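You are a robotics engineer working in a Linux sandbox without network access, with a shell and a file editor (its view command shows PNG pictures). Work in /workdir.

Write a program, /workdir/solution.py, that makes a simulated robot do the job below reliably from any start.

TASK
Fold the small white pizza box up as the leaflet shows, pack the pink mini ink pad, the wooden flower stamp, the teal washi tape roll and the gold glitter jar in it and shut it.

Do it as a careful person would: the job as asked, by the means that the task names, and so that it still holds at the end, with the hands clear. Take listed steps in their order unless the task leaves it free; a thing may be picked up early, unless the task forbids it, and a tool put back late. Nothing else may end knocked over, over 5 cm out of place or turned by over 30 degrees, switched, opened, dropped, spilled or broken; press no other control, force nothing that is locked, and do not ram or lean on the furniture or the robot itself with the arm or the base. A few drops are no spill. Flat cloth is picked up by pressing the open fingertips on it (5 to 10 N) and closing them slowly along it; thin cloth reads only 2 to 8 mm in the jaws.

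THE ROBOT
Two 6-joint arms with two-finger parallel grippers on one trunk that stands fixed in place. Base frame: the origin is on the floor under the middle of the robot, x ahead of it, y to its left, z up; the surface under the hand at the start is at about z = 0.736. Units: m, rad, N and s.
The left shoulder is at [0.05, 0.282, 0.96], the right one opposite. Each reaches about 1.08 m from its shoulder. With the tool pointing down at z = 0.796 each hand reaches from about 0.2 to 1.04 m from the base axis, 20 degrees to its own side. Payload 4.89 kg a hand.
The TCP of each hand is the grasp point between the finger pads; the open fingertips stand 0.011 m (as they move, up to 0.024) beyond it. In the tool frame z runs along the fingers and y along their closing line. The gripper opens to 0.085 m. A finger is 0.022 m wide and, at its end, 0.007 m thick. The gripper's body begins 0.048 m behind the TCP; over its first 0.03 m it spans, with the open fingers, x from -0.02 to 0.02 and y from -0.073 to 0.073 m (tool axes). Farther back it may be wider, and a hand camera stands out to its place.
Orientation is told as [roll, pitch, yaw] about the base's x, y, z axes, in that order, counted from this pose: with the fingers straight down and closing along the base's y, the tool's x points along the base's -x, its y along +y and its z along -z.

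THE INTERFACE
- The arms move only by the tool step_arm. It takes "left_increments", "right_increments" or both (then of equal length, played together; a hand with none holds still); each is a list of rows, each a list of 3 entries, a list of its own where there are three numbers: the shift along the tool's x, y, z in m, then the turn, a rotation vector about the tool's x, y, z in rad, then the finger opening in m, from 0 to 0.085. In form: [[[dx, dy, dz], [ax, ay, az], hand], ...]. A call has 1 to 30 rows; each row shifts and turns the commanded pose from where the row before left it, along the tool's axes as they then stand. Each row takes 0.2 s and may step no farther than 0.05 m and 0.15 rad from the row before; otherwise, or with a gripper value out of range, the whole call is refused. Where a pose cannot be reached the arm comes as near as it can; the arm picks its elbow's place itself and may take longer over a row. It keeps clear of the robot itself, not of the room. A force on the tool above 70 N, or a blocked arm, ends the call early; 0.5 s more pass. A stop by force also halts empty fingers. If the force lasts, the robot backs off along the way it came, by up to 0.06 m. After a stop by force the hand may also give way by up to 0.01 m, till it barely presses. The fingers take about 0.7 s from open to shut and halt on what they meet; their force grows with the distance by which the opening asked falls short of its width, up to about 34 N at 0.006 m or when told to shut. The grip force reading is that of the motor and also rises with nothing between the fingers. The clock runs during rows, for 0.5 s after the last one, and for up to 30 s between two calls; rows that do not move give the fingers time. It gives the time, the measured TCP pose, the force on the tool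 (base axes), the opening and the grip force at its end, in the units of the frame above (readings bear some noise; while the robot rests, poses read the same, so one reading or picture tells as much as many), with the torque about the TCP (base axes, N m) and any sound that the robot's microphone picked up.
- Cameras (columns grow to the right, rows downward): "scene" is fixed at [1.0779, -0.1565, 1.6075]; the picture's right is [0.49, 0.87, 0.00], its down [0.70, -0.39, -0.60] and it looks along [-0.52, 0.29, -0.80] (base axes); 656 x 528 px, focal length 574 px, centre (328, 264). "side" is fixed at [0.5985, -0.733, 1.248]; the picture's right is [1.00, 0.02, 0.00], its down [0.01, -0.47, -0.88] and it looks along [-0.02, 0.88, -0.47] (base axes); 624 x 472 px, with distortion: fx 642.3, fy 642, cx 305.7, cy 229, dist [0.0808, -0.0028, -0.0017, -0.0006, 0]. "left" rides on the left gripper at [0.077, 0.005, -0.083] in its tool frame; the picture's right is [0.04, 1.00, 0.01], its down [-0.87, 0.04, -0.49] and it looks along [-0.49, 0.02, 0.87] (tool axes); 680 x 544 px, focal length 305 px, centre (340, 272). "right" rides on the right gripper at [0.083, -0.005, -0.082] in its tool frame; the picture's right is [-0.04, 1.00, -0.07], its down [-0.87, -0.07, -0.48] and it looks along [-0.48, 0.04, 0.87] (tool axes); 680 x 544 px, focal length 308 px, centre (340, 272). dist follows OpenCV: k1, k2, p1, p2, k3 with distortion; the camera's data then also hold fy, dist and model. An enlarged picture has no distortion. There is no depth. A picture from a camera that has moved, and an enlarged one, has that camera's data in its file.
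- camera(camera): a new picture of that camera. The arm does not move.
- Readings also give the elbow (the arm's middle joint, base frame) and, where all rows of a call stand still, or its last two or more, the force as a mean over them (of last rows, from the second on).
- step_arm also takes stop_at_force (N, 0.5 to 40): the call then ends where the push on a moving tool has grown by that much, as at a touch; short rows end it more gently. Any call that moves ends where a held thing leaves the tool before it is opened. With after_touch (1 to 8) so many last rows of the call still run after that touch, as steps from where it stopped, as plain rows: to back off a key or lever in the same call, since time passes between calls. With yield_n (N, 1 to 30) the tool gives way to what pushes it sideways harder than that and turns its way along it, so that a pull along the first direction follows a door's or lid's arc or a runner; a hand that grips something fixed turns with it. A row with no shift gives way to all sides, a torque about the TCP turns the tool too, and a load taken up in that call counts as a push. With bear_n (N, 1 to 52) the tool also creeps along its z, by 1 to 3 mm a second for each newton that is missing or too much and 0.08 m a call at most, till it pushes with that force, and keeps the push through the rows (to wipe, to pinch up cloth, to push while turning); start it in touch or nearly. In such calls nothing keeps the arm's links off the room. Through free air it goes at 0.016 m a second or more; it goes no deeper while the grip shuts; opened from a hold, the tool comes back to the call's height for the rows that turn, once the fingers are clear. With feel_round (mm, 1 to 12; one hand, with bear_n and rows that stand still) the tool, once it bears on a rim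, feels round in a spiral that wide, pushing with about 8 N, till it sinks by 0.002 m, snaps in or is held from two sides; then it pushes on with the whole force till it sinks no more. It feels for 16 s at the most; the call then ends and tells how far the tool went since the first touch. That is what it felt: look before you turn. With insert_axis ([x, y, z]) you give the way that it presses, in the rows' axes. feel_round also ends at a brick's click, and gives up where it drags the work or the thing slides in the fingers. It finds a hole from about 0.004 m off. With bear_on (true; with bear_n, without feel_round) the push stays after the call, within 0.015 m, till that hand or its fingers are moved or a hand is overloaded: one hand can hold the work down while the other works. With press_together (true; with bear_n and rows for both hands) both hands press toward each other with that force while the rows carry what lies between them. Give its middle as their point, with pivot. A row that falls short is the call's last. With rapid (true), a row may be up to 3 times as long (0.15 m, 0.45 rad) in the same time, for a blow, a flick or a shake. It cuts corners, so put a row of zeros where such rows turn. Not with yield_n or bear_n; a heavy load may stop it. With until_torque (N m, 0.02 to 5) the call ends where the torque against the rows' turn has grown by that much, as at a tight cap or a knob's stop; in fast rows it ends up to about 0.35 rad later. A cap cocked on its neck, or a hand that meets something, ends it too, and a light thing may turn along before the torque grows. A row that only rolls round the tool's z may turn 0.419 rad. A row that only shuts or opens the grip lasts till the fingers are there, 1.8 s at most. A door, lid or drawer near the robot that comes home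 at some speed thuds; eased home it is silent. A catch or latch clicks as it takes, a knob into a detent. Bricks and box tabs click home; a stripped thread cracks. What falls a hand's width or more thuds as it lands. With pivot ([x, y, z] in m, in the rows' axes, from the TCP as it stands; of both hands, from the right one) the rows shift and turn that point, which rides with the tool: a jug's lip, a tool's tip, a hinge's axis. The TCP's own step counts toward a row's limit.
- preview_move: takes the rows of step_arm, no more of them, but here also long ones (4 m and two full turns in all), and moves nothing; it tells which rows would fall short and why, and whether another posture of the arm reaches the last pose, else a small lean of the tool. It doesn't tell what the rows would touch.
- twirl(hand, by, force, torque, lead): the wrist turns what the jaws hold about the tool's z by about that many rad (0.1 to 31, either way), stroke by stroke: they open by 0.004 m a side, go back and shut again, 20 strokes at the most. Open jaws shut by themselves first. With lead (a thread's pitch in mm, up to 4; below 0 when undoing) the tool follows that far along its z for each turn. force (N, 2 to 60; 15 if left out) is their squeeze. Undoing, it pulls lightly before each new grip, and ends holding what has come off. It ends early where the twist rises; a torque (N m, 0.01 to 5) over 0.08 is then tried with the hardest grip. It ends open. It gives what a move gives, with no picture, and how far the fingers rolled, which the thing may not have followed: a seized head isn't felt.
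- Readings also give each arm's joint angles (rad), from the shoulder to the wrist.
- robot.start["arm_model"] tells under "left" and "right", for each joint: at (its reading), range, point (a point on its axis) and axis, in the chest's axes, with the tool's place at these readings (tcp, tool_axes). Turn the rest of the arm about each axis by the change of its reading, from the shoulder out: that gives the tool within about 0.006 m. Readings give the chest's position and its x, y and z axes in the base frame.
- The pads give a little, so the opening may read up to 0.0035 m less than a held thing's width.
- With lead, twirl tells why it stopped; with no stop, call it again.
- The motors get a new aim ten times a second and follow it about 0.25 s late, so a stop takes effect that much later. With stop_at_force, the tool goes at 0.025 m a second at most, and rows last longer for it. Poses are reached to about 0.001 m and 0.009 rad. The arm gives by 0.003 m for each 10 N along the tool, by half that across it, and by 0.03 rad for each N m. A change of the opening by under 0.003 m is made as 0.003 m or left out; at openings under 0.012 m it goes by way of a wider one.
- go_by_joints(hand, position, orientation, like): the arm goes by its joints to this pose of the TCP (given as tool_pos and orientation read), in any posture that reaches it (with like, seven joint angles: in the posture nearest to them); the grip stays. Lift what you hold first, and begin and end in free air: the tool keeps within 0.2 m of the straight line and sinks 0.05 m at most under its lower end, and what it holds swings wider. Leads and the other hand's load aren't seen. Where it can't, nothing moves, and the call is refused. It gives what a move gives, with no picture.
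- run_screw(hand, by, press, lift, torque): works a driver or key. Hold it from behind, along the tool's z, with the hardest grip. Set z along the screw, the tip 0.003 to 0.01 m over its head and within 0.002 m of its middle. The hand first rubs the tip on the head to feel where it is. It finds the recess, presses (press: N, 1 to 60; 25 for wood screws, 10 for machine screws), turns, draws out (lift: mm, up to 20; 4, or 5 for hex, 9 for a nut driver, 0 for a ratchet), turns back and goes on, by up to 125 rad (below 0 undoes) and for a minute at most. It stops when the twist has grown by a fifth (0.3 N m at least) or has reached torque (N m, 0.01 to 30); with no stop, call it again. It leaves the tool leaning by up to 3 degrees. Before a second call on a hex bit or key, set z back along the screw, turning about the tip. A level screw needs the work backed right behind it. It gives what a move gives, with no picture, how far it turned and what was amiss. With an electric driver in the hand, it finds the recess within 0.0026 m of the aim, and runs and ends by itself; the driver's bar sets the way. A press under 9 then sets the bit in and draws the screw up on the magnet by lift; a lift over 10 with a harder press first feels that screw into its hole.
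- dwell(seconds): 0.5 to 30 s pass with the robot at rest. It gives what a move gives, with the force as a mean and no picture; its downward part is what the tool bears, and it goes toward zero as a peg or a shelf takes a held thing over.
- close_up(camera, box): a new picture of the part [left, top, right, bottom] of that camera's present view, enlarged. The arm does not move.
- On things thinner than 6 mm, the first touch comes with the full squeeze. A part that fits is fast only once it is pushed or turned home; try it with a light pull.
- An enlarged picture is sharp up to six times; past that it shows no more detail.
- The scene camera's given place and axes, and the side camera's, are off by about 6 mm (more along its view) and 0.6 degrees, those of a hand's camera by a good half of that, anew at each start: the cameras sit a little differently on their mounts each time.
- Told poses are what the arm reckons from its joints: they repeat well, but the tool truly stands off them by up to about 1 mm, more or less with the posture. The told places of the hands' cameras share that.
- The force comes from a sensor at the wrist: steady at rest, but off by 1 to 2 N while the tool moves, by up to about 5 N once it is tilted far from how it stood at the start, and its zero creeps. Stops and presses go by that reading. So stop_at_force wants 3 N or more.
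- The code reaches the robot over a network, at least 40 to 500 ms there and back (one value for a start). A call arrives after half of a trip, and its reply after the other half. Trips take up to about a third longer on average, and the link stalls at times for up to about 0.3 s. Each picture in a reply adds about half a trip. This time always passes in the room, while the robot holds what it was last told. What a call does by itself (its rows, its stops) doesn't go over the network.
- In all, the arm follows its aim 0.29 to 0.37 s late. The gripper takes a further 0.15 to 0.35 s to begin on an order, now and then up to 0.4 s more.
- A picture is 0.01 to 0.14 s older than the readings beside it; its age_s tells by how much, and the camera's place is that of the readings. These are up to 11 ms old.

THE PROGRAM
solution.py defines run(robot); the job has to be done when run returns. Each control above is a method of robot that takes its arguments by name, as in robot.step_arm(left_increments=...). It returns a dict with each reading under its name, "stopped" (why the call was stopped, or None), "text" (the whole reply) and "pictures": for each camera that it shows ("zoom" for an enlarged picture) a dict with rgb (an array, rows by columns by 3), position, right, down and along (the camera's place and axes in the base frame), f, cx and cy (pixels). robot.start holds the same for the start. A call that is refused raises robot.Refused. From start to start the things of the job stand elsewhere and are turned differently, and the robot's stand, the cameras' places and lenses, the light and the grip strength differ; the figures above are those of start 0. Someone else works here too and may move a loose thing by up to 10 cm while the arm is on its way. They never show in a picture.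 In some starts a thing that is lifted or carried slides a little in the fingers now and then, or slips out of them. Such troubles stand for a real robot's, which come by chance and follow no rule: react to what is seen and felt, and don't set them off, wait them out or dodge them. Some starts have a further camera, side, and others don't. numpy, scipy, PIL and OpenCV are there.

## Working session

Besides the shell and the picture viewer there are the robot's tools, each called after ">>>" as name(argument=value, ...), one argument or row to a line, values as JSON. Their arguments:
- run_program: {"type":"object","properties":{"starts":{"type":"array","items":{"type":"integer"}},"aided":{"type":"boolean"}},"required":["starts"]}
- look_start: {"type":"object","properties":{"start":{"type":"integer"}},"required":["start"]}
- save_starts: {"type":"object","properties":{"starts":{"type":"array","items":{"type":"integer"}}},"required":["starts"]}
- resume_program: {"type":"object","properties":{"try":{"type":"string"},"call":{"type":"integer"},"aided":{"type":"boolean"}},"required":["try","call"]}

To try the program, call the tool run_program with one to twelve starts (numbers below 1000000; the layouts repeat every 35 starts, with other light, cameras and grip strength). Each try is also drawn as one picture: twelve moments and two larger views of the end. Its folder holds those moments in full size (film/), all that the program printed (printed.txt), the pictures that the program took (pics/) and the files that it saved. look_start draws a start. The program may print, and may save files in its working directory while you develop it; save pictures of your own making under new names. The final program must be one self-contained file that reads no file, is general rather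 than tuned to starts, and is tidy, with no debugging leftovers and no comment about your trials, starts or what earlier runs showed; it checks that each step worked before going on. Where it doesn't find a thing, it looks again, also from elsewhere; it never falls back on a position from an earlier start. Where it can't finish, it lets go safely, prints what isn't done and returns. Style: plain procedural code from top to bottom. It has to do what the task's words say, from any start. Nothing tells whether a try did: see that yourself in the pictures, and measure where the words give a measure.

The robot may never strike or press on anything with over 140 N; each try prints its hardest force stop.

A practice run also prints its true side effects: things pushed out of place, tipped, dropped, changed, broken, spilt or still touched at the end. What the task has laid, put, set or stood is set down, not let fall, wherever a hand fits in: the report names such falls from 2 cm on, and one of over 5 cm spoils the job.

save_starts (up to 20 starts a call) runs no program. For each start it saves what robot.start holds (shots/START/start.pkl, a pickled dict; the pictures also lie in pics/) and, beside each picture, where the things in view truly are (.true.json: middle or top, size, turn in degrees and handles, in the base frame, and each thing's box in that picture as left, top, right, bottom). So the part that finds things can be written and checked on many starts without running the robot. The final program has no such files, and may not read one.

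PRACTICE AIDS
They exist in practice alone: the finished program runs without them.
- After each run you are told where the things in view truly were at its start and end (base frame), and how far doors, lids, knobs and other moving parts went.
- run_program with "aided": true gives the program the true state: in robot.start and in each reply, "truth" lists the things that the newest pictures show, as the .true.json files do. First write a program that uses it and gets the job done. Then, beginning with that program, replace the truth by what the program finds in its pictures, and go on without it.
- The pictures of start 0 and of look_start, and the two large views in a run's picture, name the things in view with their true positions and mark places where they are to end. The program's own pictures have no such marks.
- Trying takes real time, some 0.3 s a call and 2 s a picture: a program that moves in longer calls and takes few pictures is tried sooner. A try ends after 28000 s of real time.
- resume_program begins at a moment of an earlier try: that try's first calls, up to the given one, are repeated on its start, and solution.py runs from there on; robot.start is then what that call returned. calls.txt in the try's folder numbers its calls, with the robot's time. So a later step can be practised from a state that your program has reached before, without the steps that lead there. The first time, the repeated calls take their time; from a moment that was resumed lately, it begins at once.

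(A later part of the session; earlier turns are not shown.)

```bash
cd /workdir && wc -l src/*.py && cat src/a_base.py src/b_move.py
```

```text
   99 src/a_base.py
  139 src/b_move.py
  264 src/c_see.py
  268 src/d_table.py
  249 src/e_fold.py
   12 src/z_run.py
 1031 total
"""Fold the pizza box, pack the four craft things into it and shut it.

Lengths are in mm and angles in degrees. Box coordinates have their origin on the table under the
middle of the box floor, with x to the right, y toward the lid and z up.
A hand is named by its side of the box: -1 is left and +1 is right.
"""
import re
from contextlib import suppress
from itertools import product

import cv2
import numpy as np
from scipy import ndimage
from scipy.optimize import least_squares
from scipy.spatial.transform import Rotation

LEFT, RIGHT = -1, 1
HANDS = {LEFT: 'left', RIGHT: 'right'}
OPEN = 85.0
WRIST_LENGTH = 242.0
WRIST_NEAREST, WRIST_FARTHEST = 300.0, 895.0
UP = np.array([0.0, 0.0, 1.0])

state = {}


class Unfinished(Exception):
    """A step cannot be completed."""


class Blocked(Exception):
    """An arm was stopped or fell short of its aim."""


# ---------------------------------------------------------------- geometry

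def cos(angle):
    return np.cos(np.radians(angle))


def sin(angle):
    return np.sin(np.radians(angle))


def turn(axis, angle):
    return Rotation.from_rotvec(np.radians(angle) * np.asarray(axis, float)).as_matrix()


def heading(angle):
    return np.array([cos(angle), sin(angle), 0.0])


def bearing(vector):
    return np.degrees(np.arctan2(vector[..., 1], vector[..., 0]))


def wrap(angle, period=360):
    return (angle + period / 2) % period - period / 2


def length(vector):
    return np.linalg.norm(vector, axis=-1)


def to_world(points, pose=None):
    """Box coordinates to the base frame; a pose is (x, y, table height, yaw)."""
    pose = state['box'] if pose is None else pose
    return np.asarray(points, float) @ turn(UP, pose[3]).T + pose[:3]


def to_box(points):
    return (np.asarray(points, float) - state['box'][:3]) @ turn(UP, state['box'][3])


def tool_axes(azimuth, lean=0.0, roll=0.0):
    """Tool orientation: the side without the camera faces the azimuth, and the tip leans that way."""
    return turn(UP, azimuth) @ turn((0, 1, 0), -lean) @ turn((1, 0, 0), roll) @ np.diag([-1.0, 1.0, -1.0])


def tip_offset(gap, spot=(0, 0)):
    """From the TCP to a spot at the level of the fingertips, in tool axes."""
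    return np.array([*spot, np.interp(gap, [20, 35, 50, 70, 85], [24, 23, 21, 16.3, 11])])


def world_pose(point, gap, azimuth, lean=0.0, roll=0.0, spot=(0, 0)):
    """The pose (TCP, axes, opening) that puts a spot of the fingertips on a point."""
    axes = tool_axes(azimuth, lean, roll)
    return np.asarray(point, float) - axes @ tip_offset(gap, spot), axes, gap


def box_pose(point, gap, azimuth, lean=0.0, roll=0.0, spot=(0, 0)):
    return world_pose(to_world(point), gap, azimuth + state['box'][3], lean, roll, spot)


def inward(hand):
    """The box azimuth at which a hand faces the box from its own side."""
    return 90 + 90 * hand


# ---------------------------------------------------------------- moving the arms

def call(control, **arguments):
    reply = getattr(state['robot'], control)(**arguments)
    if 'left_tool_pos' in reply:
        state['reading'] = reply
    state['clicks'] += sum(line.count('click') for line in reply['text'].split('\n') if line.startswith('heard'))
    return reply


def reading(hand, name):
    return np.array(state['reading'][f'{HANDS[hand]}_{name}'], float)


def measured(hand):
    axes = Rotation.from_euler('xyz', reading(hand, 'orientation')).as_matrix() @ tool_axes(0)
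    return 1000 * reading(hand, 'tool_pos'), axes


def fingertip(hand, spot=(0, 0)):
    tcp, axes = measured(hand)
    return tcp + axes @ tip_offset(state['aims'][hand][2], spot)


def off_aim(hand):
    return length(measured(hand)[0] - state['aims'][hand][0])


def aim_at_measured(hand):
    state['aims'][hand] = (*measured(hand), state['aims'][hand][2])


def blend(start, end, share):
    swing = Rotation.from_matrix(start[1].T @ end[1]).as_rotvec()
    return start[0] + share * (end[0] - start[0]), start[1] @ Rotation.from_rotvec(share * swing).as_matrix(), end[2]


def increment(start, end):
    return [(start[1].T @ (end[0] - start[0]) / 1000).tolist(),
            Rotation.from_matrix(start[1].T @ end[1]).as_rotvec().tolist(), float(end[2]) / 1000]


def in_rows(paths, step):
    """The hands' paths cut into rows of at most step mm."""
    rows = {hand: [state['aims'][hand]] for hand in paths}
    for poses in zip(*paths.values()):
        legs = [increment(rows[hand][-1], pose) for hand, pose in zip(paths, poses)]
        count = int(max(max(1000 * length(shift) / step, length(swing) / 0.14) for shift, swing, _ in legs)) + 1
        for hand, pose in zip(paths, poses):
            rows[hand] += [blend(rows[hand][-1], pose, (k + 1) / count) for k in range(count)]
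    return {hand: poses[1:] for hand, poses in rows.items()}


def move_hands(paths, step=40, wait=0, **guard):
    """Takes each hand through its poses, then stands still for wait rows.

    Two fingers that leave the card count as a lost hold and end a call, so such a stop is gone on from.
    """
    rows = in_rows({hand: [*poses, *poses[-1:] * wait] for hand, poses in paths.items()}, step)
    while any(rows.values()):
        increments = {f'{HANDS[hand]}_increments': list(map(increment, [state['aims'][hand]] + poses, poses[:30]))
                      for hand, poses in rows.items()}
        reply = call('step_arm', **increments, **guard)
        stop = reply['stopped'] or ('out of reach' if 'out of reach' in reply['text'] else '')
        row, count = re.search(r'row (\d+)', stop), max(map(len, rows.values()))
        done = int(row.group(1)) if row else min(count, 30)
        state['aims'].update({hand: poses[done - 1] for hand, poses in rows.items()})
        rows = {hand: poses[done:] for hand, poses in rows.items()}
        if not stop and any(off_aim(hand) > 30 for hand in rows):
            stop = 'an arm fell short'
        if stop:
            rest = {hand: [aim] + rows.get(hand, [aim] * (count - done)) for hand, aim in state['aims'].items()}
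            for hand in HANDS:
                aim_at_measured(hand)
            if 'held thing' not in stop or state['carrying']:
                raise Blocked(stop)
            rows = in_rows(rest, step)


def move(hand, *poses, **options):
    move_hands({hand: poses}, **options)


def set_gap(hand, gap, wait=3):
    move(hand, (*state['aims'][hand][:2], gap), wait=wait)
    return 1000 * float(reading(hand, 'grip_width'))


def raised(pose, height):
    """The pose lifted until its fingertips are at least so high over the table."""
    tcp, axes, gap = pose
    return tcp + UP * max(0, state['box'][2] + height - (tcp + axes @ tip_offset(gap))[2]), axes, gap


def travel(targets, height=70):
    """Goes up, across at no less than the height, and feels its way down to the targets."""
    move_hands({hand: [raised(state['aims'][hand], height), raised(pose, height)]
                for hand, pose in targets.items()}, wait=3)
    for hand in targets:
        if off_aim(hand) > 1:
            aim_at_measured(hand)
    if any(length(pose[0] - state['aims'][hand][0]) > 0.5 for hand, pose in targets.items()):
        move_hands({hand: [pose] for hand, pose in targets.items()}, step=10, stop_at_force=7)


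def arm_base(hand):
    return np.array([60.0, -420.0 * hand, 960.0])


def out_of_reach(hand, wrists):
    """By how much wrist places lie too near to or too far from the arm's base."""
    distance = length(wrists[..., :2] - arm_base(hand)[:2])
    return np.maximum(WRIST_NEAREST - distance, distance - WRIST_FARTHEST).clip(0)


def wrist_of(pose):
    return pose[0] - WRIST_LENGTH * pose[1][:, 2]


def within_reach(hand, pose):
    """The pose shifted level until the arm can take it."""
    wrist = wrist_of(pose) - arm_base(hand)
    distance = length(wrist[:2])
    allowed = np.clip(distance, WRIST_NEAREST, np.sqrt(WRIST_FARTHEST ** 2 - 1.2 * wrist[2] ** 2))
    return pose[0] + (allowed - distance) * heading(bearing(wrist)), pose[1], pose[2]


def stand_back(hand):
    """Takes a hand out of the other's way."""
    travel({hand: within_reach(hand, box_pose((200 * hand, -20, 220), OPEN, inward(hand), 20))}, 110)


def hold_down(hand, x, y, gap=0, depth=12, height=75):
    """Presses the flat card onto the table, leaning away to the hand's own side."""
    above, pressed = (box_pose((x, y, z), gap, inward(hand), 27, spot=(11, 0)) for z in (9, 3 - depth))
    travel({hand: above}, height)
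    move(hand, pressed, step=4, wait=1)
```

```bash
cd /workdir && cat src/c_see.py src/d_table.py
```

```text
# ---------------------------------------------------------------- model of the card

# Panel: parent, a point of its crease, the way it points when flat, and the cut edges of its right
# half, with the card to their left. Panels beside the middle line have a mirrored twin. The folds of
# the floor and the back wall count from the table, on which one of the two always lies.
MIDDLE_PANELS = {
    'floor': (None, (0, 81.6), -90, [[(23.5, -77.3), (23.5, -72.7), (60, -72.7), (60, -77.3), (23.5, -77.3)]]),
    'front': ('floor', (0, -81.6), -90, [[(78, -120.7), (78, -81.6)]]),
    'top': ('front', (0, -120.7), -90, [[(76, -127.3), (76, -120.7)]]),
    'inner': ('top', (0, -127.3), -90, [[(0, -164), (23, -164)], [(25, -166.8), (58, -166.8)],
                                        [(60, -164), (71.5, -164), (74, -127.3)]]),
    'back': (None, (0, 81.6), 90, [[(76.3, 81.6), (76.3, 120.7)]]),
    'lid': ('back', (0, 120.7), 90, [[(72.3, 120.7), (72.3, 126.5)], [(72.3, 267), (72.3, 273.7)]]),
    'flap': ('lid', (0, 273.7), 90, [[(66.5, 273.7), (55, 304.5), (0, 304.5)]]),
}
TWIN_PANELS = {
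    'side': ('floor', (76.5, 0), 0, [[(116, -78.2), (116, 78.2)]]),
    'front ear': ('side', (79.3, -78.2), -90,
                  [[(79.3, -80), (79.3, -128), (105, -128), (114.2, -107), (114.2, -80)]]),
    'back ear': ('side', (79.3, 78.2), 90,
                 [[(114.2, 80), (114.2, 105), (104.5, 124.3), (79.3, 124.3), (79.3, 80)]]),
    'wing': ('lid', (72.35, 200), 0,
             [[(72.3, 126.5), (80, 129), (88, 136), (95, 146), (103.5, 163), (103.5, 254.5), (72.3, 267)]]),
}
UNCUT_CORNERS = {'floor': [(76.5, -81.6), (76.5, 81.6)], 'side': [(76.5, -78.2), (76.5, 78.2)]}


def make_panel(name, parent, crease, way, cuts, mirrors):
    points, normals = [], []
    for line in cuts:
        for a, b in zip(np.array(line[:-1], float), np.array(line[1:], float)):
            count = max(1, round(length(b - a) / 4))
            points += [[*(a + (b - a) * (k + 0.5) / count), 1.5] for k in range(count)]
            normals += [heading(bearing(b - a) - 90)] * count
    corners = [corner for line in cuts for corner in line] + UNCUT_CORNERS.get(name, [])
    flips = [np.array([m, 1.0, 1.0]) for m in mirrors]
    hull = cv2.convexHull(np.vstack([corners * f[:2] for f in flips]).astype(np.float32))[:, 0]
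    return {'parent': parent, 'crease': (*crease, 1.5) * flips[0], 'axis': np.cross(heading(way) * flips[0], UP),
            'points': np.vstack([points * f for f in flips]), 'normals': np.vstack([normals * f for f in flips]),
            'hull': hull}


def make_panels():
    panels = {name: make_panel(name, *data, HANDS) for name, data in MIDDLE_PANELS.items()}
    for name, (parent, *data) in TWIN_PANELS.items():
        for side in HANDS:
            panels[name, side] = make_panel(name, (parent, side) if parent in TWIN_PANELS else parent, *data, [side])
    return panels


def both(*names):
    return [(name, side) for name in names for side in HANDS]


PANELS = make_panels()
SHOWN_BY = {'floor': both('side', 'back ear'), 'back': ['back', *both('wing')], 'lid': both('wing')}


def panel_frames(pose, folds):
    """For each panel, the rotation and shift that take it from the flat blank to the base frame."""
    frames = {None: (turn(UP, pose[3]), pose[:3])}
    for name, panel in PANELS.items():
        rotation, shift = frames[name] = frames[panel['parent']]
        if folds.get(name):
            folded = rotation @ turn(panel['axis'], folds[name])
            frames[name] = folded, shift + (rotation - folded) @ panel['crease']
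    return frames


# ---------------------------------------------------------------- seeing the box

MAP_CELL = 4.0
MAP_CORNER = np.array([0.0, -700.0])
MAP_SHAPE = (340, 400)


def project(view, points, mount=None):
    """Pixels of points; the mount is the small shift and turn by which the camera's data are off."""
    mount = state['mounts'][view['hand']] if mount is None else mount
    local = (points - view['eye']) @ (view['axes'].T @ turn(mount[3:], 1)) + mount[:3]
    return view['centre'] + view['focal'] * local[..., :2] / np.maximum(local[..., 2:], 1)


def make_view(hand, picture, tcp, axes, gap):
    """A hand camera's picture, cut off above the fingers."""
    view = {'hand': hand, 'eye': 1000 * np.array(picture['position']),
            'axes': np.array([picture['right'], picture['down'], picture['along']]),
            'focal': np.array([picture['f'], picture.get('fy', picture['f'])]),
            'centre': np.array([picture['cx'], picture['cy']]) - 0.5}
    rgb = np.ascontiguousarray(picture['rgb'], np.float32)
    if picture.get('dist') is not None:
        matrix = np.vstack([np.column_stack([np.diag(view['focal']), view['centre']]), UP])
        rgb = cv2.undistort(rgb, matrix, np.array(picture['dist'], float))
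    tips = np.array([tcp + axes @ tip_offset(gap, (11, side * (gap / 2 + 7))) for side in HANDS])
    view['rgb'] = rgb[:int(project(view, tips)[:, 1].min()) - 14]
    view['grey'] = cv2.GaussianBlur(view['rgb'].mean(2), (0, 0), 0.6)
    view['blue'] = cv2.GaussianBlur(view['rgb'][..., 2], (0, 0), 0.7)
    return view


def in_picture(view, pixels, margin=4):
    return ((pixels > margin) & (pixels < np.array(view['grey'].shape[::-1]) - 1 - margin)).all(-1)


def sample(image, pixels):
    flat = pixels.reshape(-1, pixels.shape[-2], 2).astype(np.float32)
    found = cv2.remap(image, flat, None, cv2.INTER_LINEAR, borderMode=cv2.BORDER_REPLICATE)
    return found.reshape(pixels.shape[:-1] + image.shape[2:])


def hidden(points, eye, frames, own):
    """Which points lie behind another panel."""
    covered = np.zeros(len(points), bool)
    for name, panel in PANELS.items():
        rotation, shift = frames[name]
        local, source = (points - shift) @ rotation - 1.5 * UP, (eye - shift) @ rotation - 1.5 * UP
        crossing = local[:, 2] * source[2] < 0
        if name != own and crossing.any():
            local = local[crossing]
            hits = (local + (source - local) * local[:, 2:] / (local[:, 2:] - source[2]))[:, None, :2] - panel['hull']
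            sides = np.roll(panel['hull'], -1, 0) - panel['hull']
            covered[crossing] |= (sides[:, 0] * hits[..., 1] - sides[:, 1] * hits[..., 0] > 0).all(1)
    return covered


def lies_flat(frame):
    return frame[0][2, 2] > cos(7)


def rim_in_view(view, frames, name):
    """A panel's visible rim: points on the flat blank, pixels, directions across it, and the cut's width in pixels."""
    panel, (rotation, shift) = PANELS[name], frames[name]
    points = panel['points'] + 1.5 * UP * lies_flat(frames[name])
    world = points @ rotation.T + shift
    pixels = project(view, world)
    along = project(view, world + np.cross(UP, panel['normals']) @ rotation.T) - pixels
    outward = along[:, ::-1] * (-1, 1) / (length(along)[:, None] + 1e-9)
    rays = (view['eye'] - world) @ rotation
    width = 3 * view['focal'][0] * (rays * panel['normals']).sum(1) / length(rays) ** 2
    keep = in_picture(view, pixels) & (length(along) > 0.3) & ~hidden(world, view['eye'], frames, name)
    return points[keep], pixels[keep], outward[keep], width[keep]


def rims(views, pose, folds, names, offsets):
    """How clearly the named panels' rims show at offsets from where they should be, and how surely they must show.

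    A flat panel ends in a step from white to darker. A raised one shows its cut as a dark line, or just its outline.
    """
    frames = panel_frames(pose, folds)
    for view, name in product(views, names):
        points, pixels, outward, width = rim_in_view(view, frames, name)
        line = pixels[:, None] + offsets[:, None] * outward[:, None]
        aside = (outward[:, ::-1] * (-1, 1))[:, None]

        def tone(image, step):
            return 20 + sum(sample(view[image], line + step * outward[:, None] + k * aside) for k in range(-2, 3)) / 5

        if len(points):
            inner, outer = tone('grey', -1), tone('grey', 1)
            if lies_flat(frames[name]):
                strength, sure = (inner - outer) / inner.max(1, keepdims=True) / 0.03, np.ones(len(points))
            else:
                strength = (1 - tone('blue', 0) / np.minimum(tone('blue', -3), tone('blue', 3))) / 0.08
                outline = (width[:, None] < 1.5) * abs(inner - outer) / np.maximum(inner, outer) / 0.1
                strength, sure = np.maximum(strength, outline), np.interp(width, [0.8, 2], [0.3, 1])
            yield (view, name, points, pixels, outward), strength, sure


def rim_scores(views, pose, folds, names):
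    """For each visible rim point, from 0 to 1, how well a picture shows it, and its weight."""
    found = [np.full((2, 1), 0.1)]
    for _, strength, sure in rims(views, pose, folds, names, np.array([-0.8, 0, 0.8])):
        found.append([1 - 1 / (1 + strength.max(1).clip(0) ** 2), sure])
    return np.hstack(found)


def rim_match(views, pose, folds, names):
    shown, sure = rim_scores(views, pose, folds, names)
    return shown @ sure / (sure.sum() + 5)


def rim_edges(views, pose, folds, names, reach):
    """Pairs the rim points with the nearest clear edges in the pictures."""
    offsets, pairs = np.arange(-reach, reach + 0.1, 0.25), []
    for (view, name, points, pixels, outward), peaks, sure in rims(views, pose, folds, names, offsets):
        peaks *= (peaks == ndimage.maximum_filter1d(peaks, 7, 1)) & (abs(offsets) < reach)
        best = (np.tanh(peaks / 5) * np.exp(-(offsets / reach) ** 2)).argmax(1)
        weight = sure * (peaks[np.arange(len(best)), best] / 2 - 0.3).clip(0, 1)
        pairs.append((view, name, points, pixels + offsets[best, None] * outward, outward * weight[:, None]))
    return pairs


def fit_box(views, pose, names, height=False, mounts=False, reaches=(14, 8, 4, 2.5)):
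    """Fits the box's pose and the named panels' folds to their rims; the height and the camera mounts may go along."""
    folds = dict(state['folds'])
    loose = [name for name in names if folds[name] > 10]
    spread = np.r_[30, 30, 10 * height, 10, [0.5] * len(loose), np.tile([3, 3, 6, 0.3, 0.3, 0.3], 2) * mounts]
    first = np.r_[pose, [folds[name] for name in loose], state['mounts'][LEFT], state['mounts'][RIGHT]]
    change = np.zeros(np.count_nonzero(spread))

    def unpack(change):
        values = first.copy()
        values[spread > 0] += change * spread[spread > 0]
        return values[:4], {**folds, **dict(zip(loose, values[4:]))}, {LEFT: values[-12:-6], RIGHT: values[-6:]}

    def errors(change, pairs, scale):
        pose, folds, cameras = unpack(change)
        frames, off = panel_frames(pose, folds), [np.zeros(1)]
        for view, name, points, found, outward in pairs:
            pixels = project(view, points @ frames[name][0].T + frames[name][1], cameras[view['hand']])
            off.append(((pixels - found) * outward).sum(1))
        off = np.concatenate(off)
        return np.r_[np.sign(off) * scale * np.sqrt(np.log1p((off / scale) ** 2)), change]

    for reach in reaches:
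        pairs = rim_edges(views, pose, folds, names, reach)
        change = least_squares(errors, change, args=(pairs, reach / 4), max_nfev=12).x
        pose, folds, state['mounts'] = unpack(change)
    return pose, folds, rim_match(views, pose, folds, names)


def map_points(height, fine=1):
    cells = (np.indices((MAP_SHAPE[0] * fine, MAP_SHAPE[1] * fine)).transpose(1, 2, 0) + 0.5) / fine - 0.5
    return np.dstack([MAP_CORNER + cells * MAP_CELL, np.full(cells.shape[:2], height)])


def line_map(views, height):
    """Edges seen from above at a height: for each view and cell a complex number with twice their angle."""
    points, maps, weights = map_points(height, 2), [], []
    for view in views:
        pixels = project(view, points)
        grey = np.log(cv2.GaussianBlur(sample(view['grey'], pixels), (0, 0), 0.7) + 20)
        slope = np.gradient(grey, axis=0) + 1j * np.gradient(grey, axis=1)
        lines = ndimage.gaussian_filter(slope ** 2, 1) / (ndimage.gaussian_filter(abs(slope) ** 2, 1) + 0.015 ** 2)
        weight = in_picture(view, pixels) / length(points - view['eye']) ** 3
        maps.append(ndimage.uniform_filter(lines, 4)[1::2, 1::2])
        weights.append(weight[::2, ::2])
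    return (np.array(maps) * weights).sum(0) / (np.sum(weights, 0) + 1e-15), np.sum(weights, 0) > 0


def box_candidates(views, names, yaws):
    """The poses anywhere on the table at which the level rims of the named panels match best."""
    table = state['box'][2]
    frames = panel_frames(np.zeros(4), state['folds'])
    points = np.vstack([PANELS[name]['points'] @ frames[name][0].T + frames[name][1] for name in names])
    along = np.vstack([np.cross(UP, PANELS[name]['normals']) @ frames[name][0].T for name in names])
    scores, half = np.zeros((len(yaws), *MAP_SHAPE), np.float32), 80
    for level in (3, 32, 40):
        on_level = (abs(points[:, 2] - level) < 4) & (abs(along[:, 2]) < 0.3)
        if on_level.sum() > 20:
            lines = np.pad(line_map(views, table + level)[0], half)
            lines = np.dstack([lines.real, lines.imag]).astype(np.float32)
            for score, yaw in zip(scores, yaws):
                cells = np.round(points[on_level] @ turn(UP, yaw).T / MAP_CELL).astype(int) + half
                twice = 2 * (bearing(along[on_level]) + yaw + 90)
                stencil = np.zeros((2 * half + 1, 2 * half + 1, 2), np.float32)
                np.add.at(stencil, (cells[:, 0], cells[:, 1]), np.column_stack([cos(twice), sin(twice)]))
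                score += cv2.matchTemplate(lines, stencil, cv2.TM_CCORR)
    for _ in range(6):
        k, i, j = np.unravel_index(scores.argmax(), scores.shape)
        scores[max(k - 3, 0):k + 4, max(i - 3, 0):i + 4, max(j - 3, 0):j + 4] = 0
        yield np.r_[MAP_CORNER + MAP_CELL * np.array([i, j]), table, yaws[k]]


# ---------------------------------------------------------------- looking

def take_view(hand):
    picture = call('camera', camera=HANDS[hand])['pictures'][HANDS[hand]]
    return make_view(hand, picture, *measured(hand), state['aims'][hand][2])


def views_from(poses, height):
    travel({hand: within_reach(hand, pose) for hand, pose in poses.items()}, height)
    call('dwell', seconds=0.5)
    return [take_view(hand) for hand in poses]


def views_of_box(y=0, height=100):
    """Pictures of the box from its left and from its right."""
    ahead = np.clip(state['box'][3] + 90, -20, 25)
    return views_from({hand: world_pose(to_world((0, y, 185)) - 90 * heading(ahead + 90 * hand), OPEN,
                                        ahead + 90 * hand, 27) for hand in HANDS}, height)


def search_box(views, names, yaws, guesses=(), height=False):
    fits = [fit_box(views, pose, names, height) for pose in (*guesses, *box_candidates(views, names, yaws))]
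    return max(fits, key=lambda fit: fit[2])


def measure_fold(views, name):
    """Sets a crease to the angle at which its rim matches the pictures best, in doubt near the expected one."""
    angles, scores = np.arange(-12.0, 126.0), []
    for angle in angles:
        shown, sure = rim_scores(views, state['box'], {**state['folds'], name: angle}, SHOWN_BY.get(name, [name]))
        scores.append((shown - 0.25 - 0.15 * sure).sum())
    favour = (1 + 0.5 * np.exp(-((angles - state['folds'][name]) / 15) ** 4)) * np.where(abs(angles) < 8, 0.6, 1)
    angle = angles[(ndimage.gaussian_filter1d(scores, 1).clip(1) * favour).argmax()]
    state['folds'][name] = angle * (angle > 11)


def look(firm, unsure=(), y=0, height=100):
    """Finds the box by its firm panels, anywhere on the table if need be, then measures the unsure creases."""
    yaws = state['box'][3] + np.arange(-60, 61, 3)
    for _ in range(3):
        views = views_of_box(y, height)
        pose, folds, match = fit_box(views, state['box'], firm)
        if match < 0.72:
            pose, folds, match = search_box(views, firm, yaws, [state['box']])
        near = match > 0.62 and length(pose[:2] - state['box'][:2]) < 40
        if match < 0.62:
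            pose, folds, match = search_box(survey(), firm, yaws, [state['box']])
        if match > 0.55:
            state['box'] = pose
        if near:
            state['folds'].update(folds)
            for name in unsure:
                measure_fold(views, name)
            return views
    raise Unfinished('the box is not to be found')


def survey():
    """Pictures of the whole table from high above."""
    return [view for x, lean in ((510, -30), (600, 0), (785, 22))
            for view in views_from({hand: world_pose((x, -250 * hand, state['box'][2] + 330), OPEN, 0, lean)
                                    for hand in HANDS}, 250)]


def map_table(views):
    """Finds the table's front edge, and each cell's distance from whatever else stands on the table."""
    points, detail, seen = map_points(state['box'][2], 2), 0, 1e-15
    for view in views:
        pixels = project(view, points)
        colour = np.log(sample(view['rgb'], pixels) + 20)
        sharp = length(cv2.GaussianBlur(colour, (0, 0), 0.8) - cv2.GaussianBlur(colour, (0, 0), 2.5))
        weight = in_picture(view, pixels) / length(points - view['eye']) ** 3
        detail, seen = detail + ndimage.maximum_filter(sharp, 3) * weight, seen + weight
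    detail, points = (detail / seen)[::2, ::2], map_points(state['box'][2])

    middle = to_world((0, 66, 0))
    angle, back, aside = np.meshgrid(np.arange(-35, 35, 0.5), np.arange(0, 500, 4), np.arange(-500, 400, 10),
                                     indexing='ij')
    lines = np.stack([middle[0] - back * cos(angle) - aside * sin(angle),
                      middle[1] - back * sin(angle) + aside * cos(angle)], -1)
    cover = on_map(np.minimum(detail / 0.12, 1), lines).mean(2)
    nearest = np.flatnonzero(cover.max(0) > 0.8 * cover.max())[0]
    i, j = np.unravel_index(ndimage.uniform_filter(cover, 3)[:, :nearest + 6].argmax(), cover[:, :nearest + 6].shape)
    state['edge'] = heading(angle[i, j, 0])[:2], middle @ heading(angle[i, j, 0]) - back[i, j, 0]

    card = np.zeros(MAP_SHAPE, np.uint8)
    for panel in PANELS.values():
        corners = (to_world(np.pad(panel['hull'], ((0, 0), (0, 1))))[:, :2] - MAP_CORNER) / MAP_CELL
        cv2.fillConvexPoly(card, corners[:, ::-1].round().astype(np.int32), 1)
    things = (detail > 0.07) & (on_table(points) > 24) & (ndimage.distance_transform_edt(card == 0) > 3.5)
    taken = np.zeros(MAP_SHAPE, np.uint8)
    for contour in cv2.findContours(things.astype(np.uint8), cv2.RETR_EXTERNAL, cv2.CHAIN_APPROX_NONE)[0]:
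        if len(contour) > 30:
            cv2.fillConvexPoly(taken, cv2.convexHull(contour), 1)
    state['room'] = MAP_CELL * (ndimage.distance_transform_edt(1 - taken) - ndimage.distance_transform_edt(taken))


def on_map(cells, points):
    return ndimage.map_coordinates(cells, np.moveaxis((points[..., :2] - MAP_CORNER) / MAP_CELL, -1, 0),
                                   order=1, mode='nearest')


def on_table(points):
    """How far points lie behind the table's front edge."""
    return points[..., :2] @ state['edge'][0] - state['edge'][1]


def find_blank():
    """Finds the flat blank, feels the table's height on it and trues up the hand cameras by it."""
    for _ in range(4):
        views = survey()
        pose, _, match = search_box(views, PANELS, np.arange(-270.0, 90.0, 3), height=True)
        if match < 0.55:
            continue
        state['box'] = pose
        map_table(views)
        spot = to_world((0, 30, 0))
        azimuth = bearing(spot - arm_base(LEFT)) - np.interp(length((spot - arm_base(LEFT))[:2]), [450, 750], [80, 20])
        high, low = (world_pose(spot + UP * z, 0, azimuth, 27, spot=(11, 0)) for z in (20, -14))
        travel({LEFT: high, RIGHT: world_pose((500, -300, pose[2] + 300), OPEN, 45, 10)}, 300)
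        for share in np.arange(1, 12) / 11:
            move(LEFT, blend(high, low, share))
            if (measured(LEFT)[0] - state['aims'][LEFT][0])[2] > 2:
                break
        state['box'][2] = fingertip(LEFT, (11, 0))[2] - 3
        near = views_of_box(y=30)
        again, _, match = fit_box(near, state['box'], PANELS, reaches=(20, 14, 8))
        if length(again[:2] - pose[:2]) < 20:
            state['box'] = fit_box(views + near, again, PANELS, mounts=True, reaches=(14, 14, 8, 4, 2.5, 2))[0]
            if rim_match(near, state['box'], state['folds'], PANELS) > 0.7:
                return
            state['mounts'] = {hand: np.zeros(6) for hand in HANDS}
    raise Unfinished('the flat box is not to be found')


# ---------------------------------------------------------------- sliding the box to where it can be worked on

def mirrored(*points):
    return np.array([(side * x, y, 0.0) for x, y in points for side in HANDS])


TRAY_OUTLINE = [(78, y) for y in range(-84, 125, 26)]
LID_OUTLINE = [(95, 146), (104, 163), (104, 193), (104, 224), (104, 255), (80, 280), (55, 305), (18, 305)]
BLANK_OUTLINE = [(24, -167), (72, -167), (105, -128)] + [(116, y) for y in range(-107, 125, 28)] + LID_OUTLINE
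# Notches in the blank's right half: a point of each of their two edges, and the way the edge faces.
NOTCHES = [([(90, 124.3, 0), (88, 136, 0)], [90, -42]), ([(90, -128, 0), (73.6, -133, 0)], [-90, -4])]

# For each part of the job: the room it needs, the points that must be on the table, and where the wrists go.
NEEDS = {
    'sides': (mirrored(*BLANK_OUTLINE, (140, -12), (140, 12)), mirrored((60, -60)),
              {hand: [(150 * hand, 0, 0), (125 * hand, -115, 0), (125 * hand, 115, 0)] for hand in HANDS}),
    'front': (mirrored(*TRAY_OUTLINE, *LID_OUTLINE, (75, -120), (72, -167)), mirrored((10, -135)),
              {LEFT: [(-180, -77, 0), (-125, 40, 0)], RIGHT: [(0, -200, 0), (0, -45, 0)]}),
    'lid': (mirrored(*TRAY_OUTLINE, *LID_OUTLINE, (122, 185), (20, 322)), mirrored((60, 15)),
            {LEFT: [(-150, 185, 0), (-15, 338, 0)], RIGHT: [(130, 185, 0), (75, 140, 0), (0, -220, 0), (0, 95, 0)]}),
    'packing': (mirrored(*TRAY_OUTLINE, (75, 180), (75, 240), (20, 270)), mirrored((70, -78)),
                {LEFT: [(-85, 240, 0), (-85, -90, 0)], RIGHT: [(-35, 35, 0), (150, 110, 0), (200, -78, 0)]}),
}


def shortfall(job, places, yaw):
    """How many mm of room, table and reach a job lacks with the box at each of the places."""
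    outline, support, wrists = NEEDS[job]

    def placed(points):
        return places[..., None, :2] + (np.asarray(points, float) @ turn(UP, yaw).T)[:, :2]

    return ((8 - on_map(state['room'], placed(outline))).clip(0).max(-1) + (-on_table(placed(support))).clip(0).max(-1)
            + sum(out_of_reach(hand, placed(wrists[hand])).max(-1) for hand in HANDS) * 1.5)


def places_around():
    return state['box'][:2] + 8.0 * (np.indices((81, 81)).reshape(2, -1).T - 40)


def straight_ahead(places):
    """The direction halfway between the two arms' directions to a place."""
    return sum(bearing(places[..., :2] - arm_base(hand)[:2]) for hand in HANDS) / 2


def working_pose():
    """A pose with the lid pointing away from the robot that suits all parts of the job."""
    places, yaws = places_around(), np.arange(-102, -69, 4)
    costs = [sum(shortfall(job, places, yaw) * (1 if job == 'sides' else 0.15) for job in NEEDS)
             + 0.03 * length(places - state['box'][:2]) + 0.3 * abs(yaw + 90 - 0.5 * straight_ahead(places))
             for yaw in yaws]
    k, i = np.unravel_index(np.argmin(costs), np.shape(costs))
    return np.r_[places[i], state['box'][2], yaws[k]]


def sliding_path(goal):
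    """Poses from the blank's to the goal that keep it on the table and clear of other things."""
    count = int(max(abs(goal[3] - state['box'][3]) / 5, length(goal[:2] - state['box'][:2]) / 15)) + 3
    path, outline = np.linspace(state['box'], goal, count), mirrored(*BLANK_OUTLINE)

    def bent(change):
        return path + np.pad(change.reshape(-1, 2), ((1, 1), (0, 2)))

    def costs(change):
        rims = np.array([to_world(outline, pose) for pose in bent(change)])
        middles = np.array([to_world((0, 66, 0), pose) for pose in bent(change)])
        return np.r_[np.diff(middles, axis=0).ravel(), 2 * (12 - on_map(state['room'], rims)).clip(0).ravel(),
                     (110 - on_table(middles)).clip(0)]

    return bent(least_squares(costs, np.zeros(2 * count - 4), x_scale=20, max_nfev=40).x)


def in_notch(hand, notch, side, pose, play=0.0, z=0.8):
    """The pose in which the shut fingers touch both edges of a notch without touching the table."""
    points, normals = np.array(notch[0]) * (side, 1, 1), np.array([heading(way) for way in notch[1]]) * (side, 1, 1)
    azimuth = 10 + hand * (65 + np.clip(wrap(hand * (bearing((0, 66, 0) - points[0]) + pose[3] - 10) - 65), -50, 50))
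    section = np.array([(x, y, 0) for x in (-11, 11) for y in (-5.5, 5.5)]) @ turn(UP, azimuth - pose[3]).T
    spot = np.linalg.solve(normals[:, :2], (normals * points).sum(1) - (section @ normals.T).min(0) + play)
    return world_pose(to_world((*spot, z), pose), 0, azimuth)


def sliding_grip(path):
    """How far along the path the blank can be led in one go, and each hand's notch and its side."""
    grips = []
    for (left, right), side in product(((0, 0), (0, 1), (1, 0)), HANDS):
        grip = {LEFT: (NOTCHES[left], side), RIGHT: (NOTCHES[right], -side)}
        tracks = {hand: np.array([in_notch(hand, *grip[hand], pose)[0] for pose in path]) for hand in HANDS}
        apart = (tracks[LEFT] - tracks[RIGHT]) @ heading(straight_ahead(path[0]) + 90)
        count = np.cumprod((apart > 160) & (sum(out_of_reach(hand, tracks[hand]) for hand in HANDS) < 20)).sum()
        grips.append((count, apart[:max(count, 1)].min(), grip))
    return max(grips, key=lambda option: option[:2])[::2]


def turn_blank():
    """Leads the flat blank into the working pose with a fingertip in a notch on either side."""
    goal = working_pose()
    for _ in range(8):
        if abs(goal[3] - state['box'][3]) < 6 and length(goal[:2] - state['box'][:2]) < 12:
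            return
        path = sliding_path(goal)
        count, grip = sliding_grip(path)
        if count < 2:
            break

        def fingers(poses, *where):
            return {hand: [in_notch(hand, *grip[hand], pose, *where) for pose in poses] for hand in HANDS}

        travel({hand: poses[0] for hand, poses in fingers(path[:1], 4, 8).items()}, 90)
        move_hands(fingers(path[:1], 4), step=4, wait=1)
        move_hands(fingers(path[:count]), step=12, wait=2)
        move_hands(fingers(path[count - 1:count], 4, 3), step=6)
        state['box'] = path[count - 1]
        look(PANELS, y=30)
    raise Unfinished('the flat box cannot be turned to face the robot')


def make_room_for(job, firm):
    """Slides the box by its left wall if the next job cannot be done where it lies."""
    def grip(gap):
        return box_pose((-78, 10, 16), gap, 90)

    places = places_around()
    costs = shortfall(job, places, state['box'][3]) + 0.1 * length(places - state['box'][:2])
    if shortfall(job, state['box'], state['box'][3]) > costs.min() + 8:
        stand_back(RIGHT)
        travel({LEFT: grip(30)}, 110)
        set_gap(LEFT, 0)
        state['box'][:2] = places[costs.argmin()]
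        move(LEFT, grip(0), step=12, wait=2)
        set_gap(LEFT, 30)
        look(firm)
```

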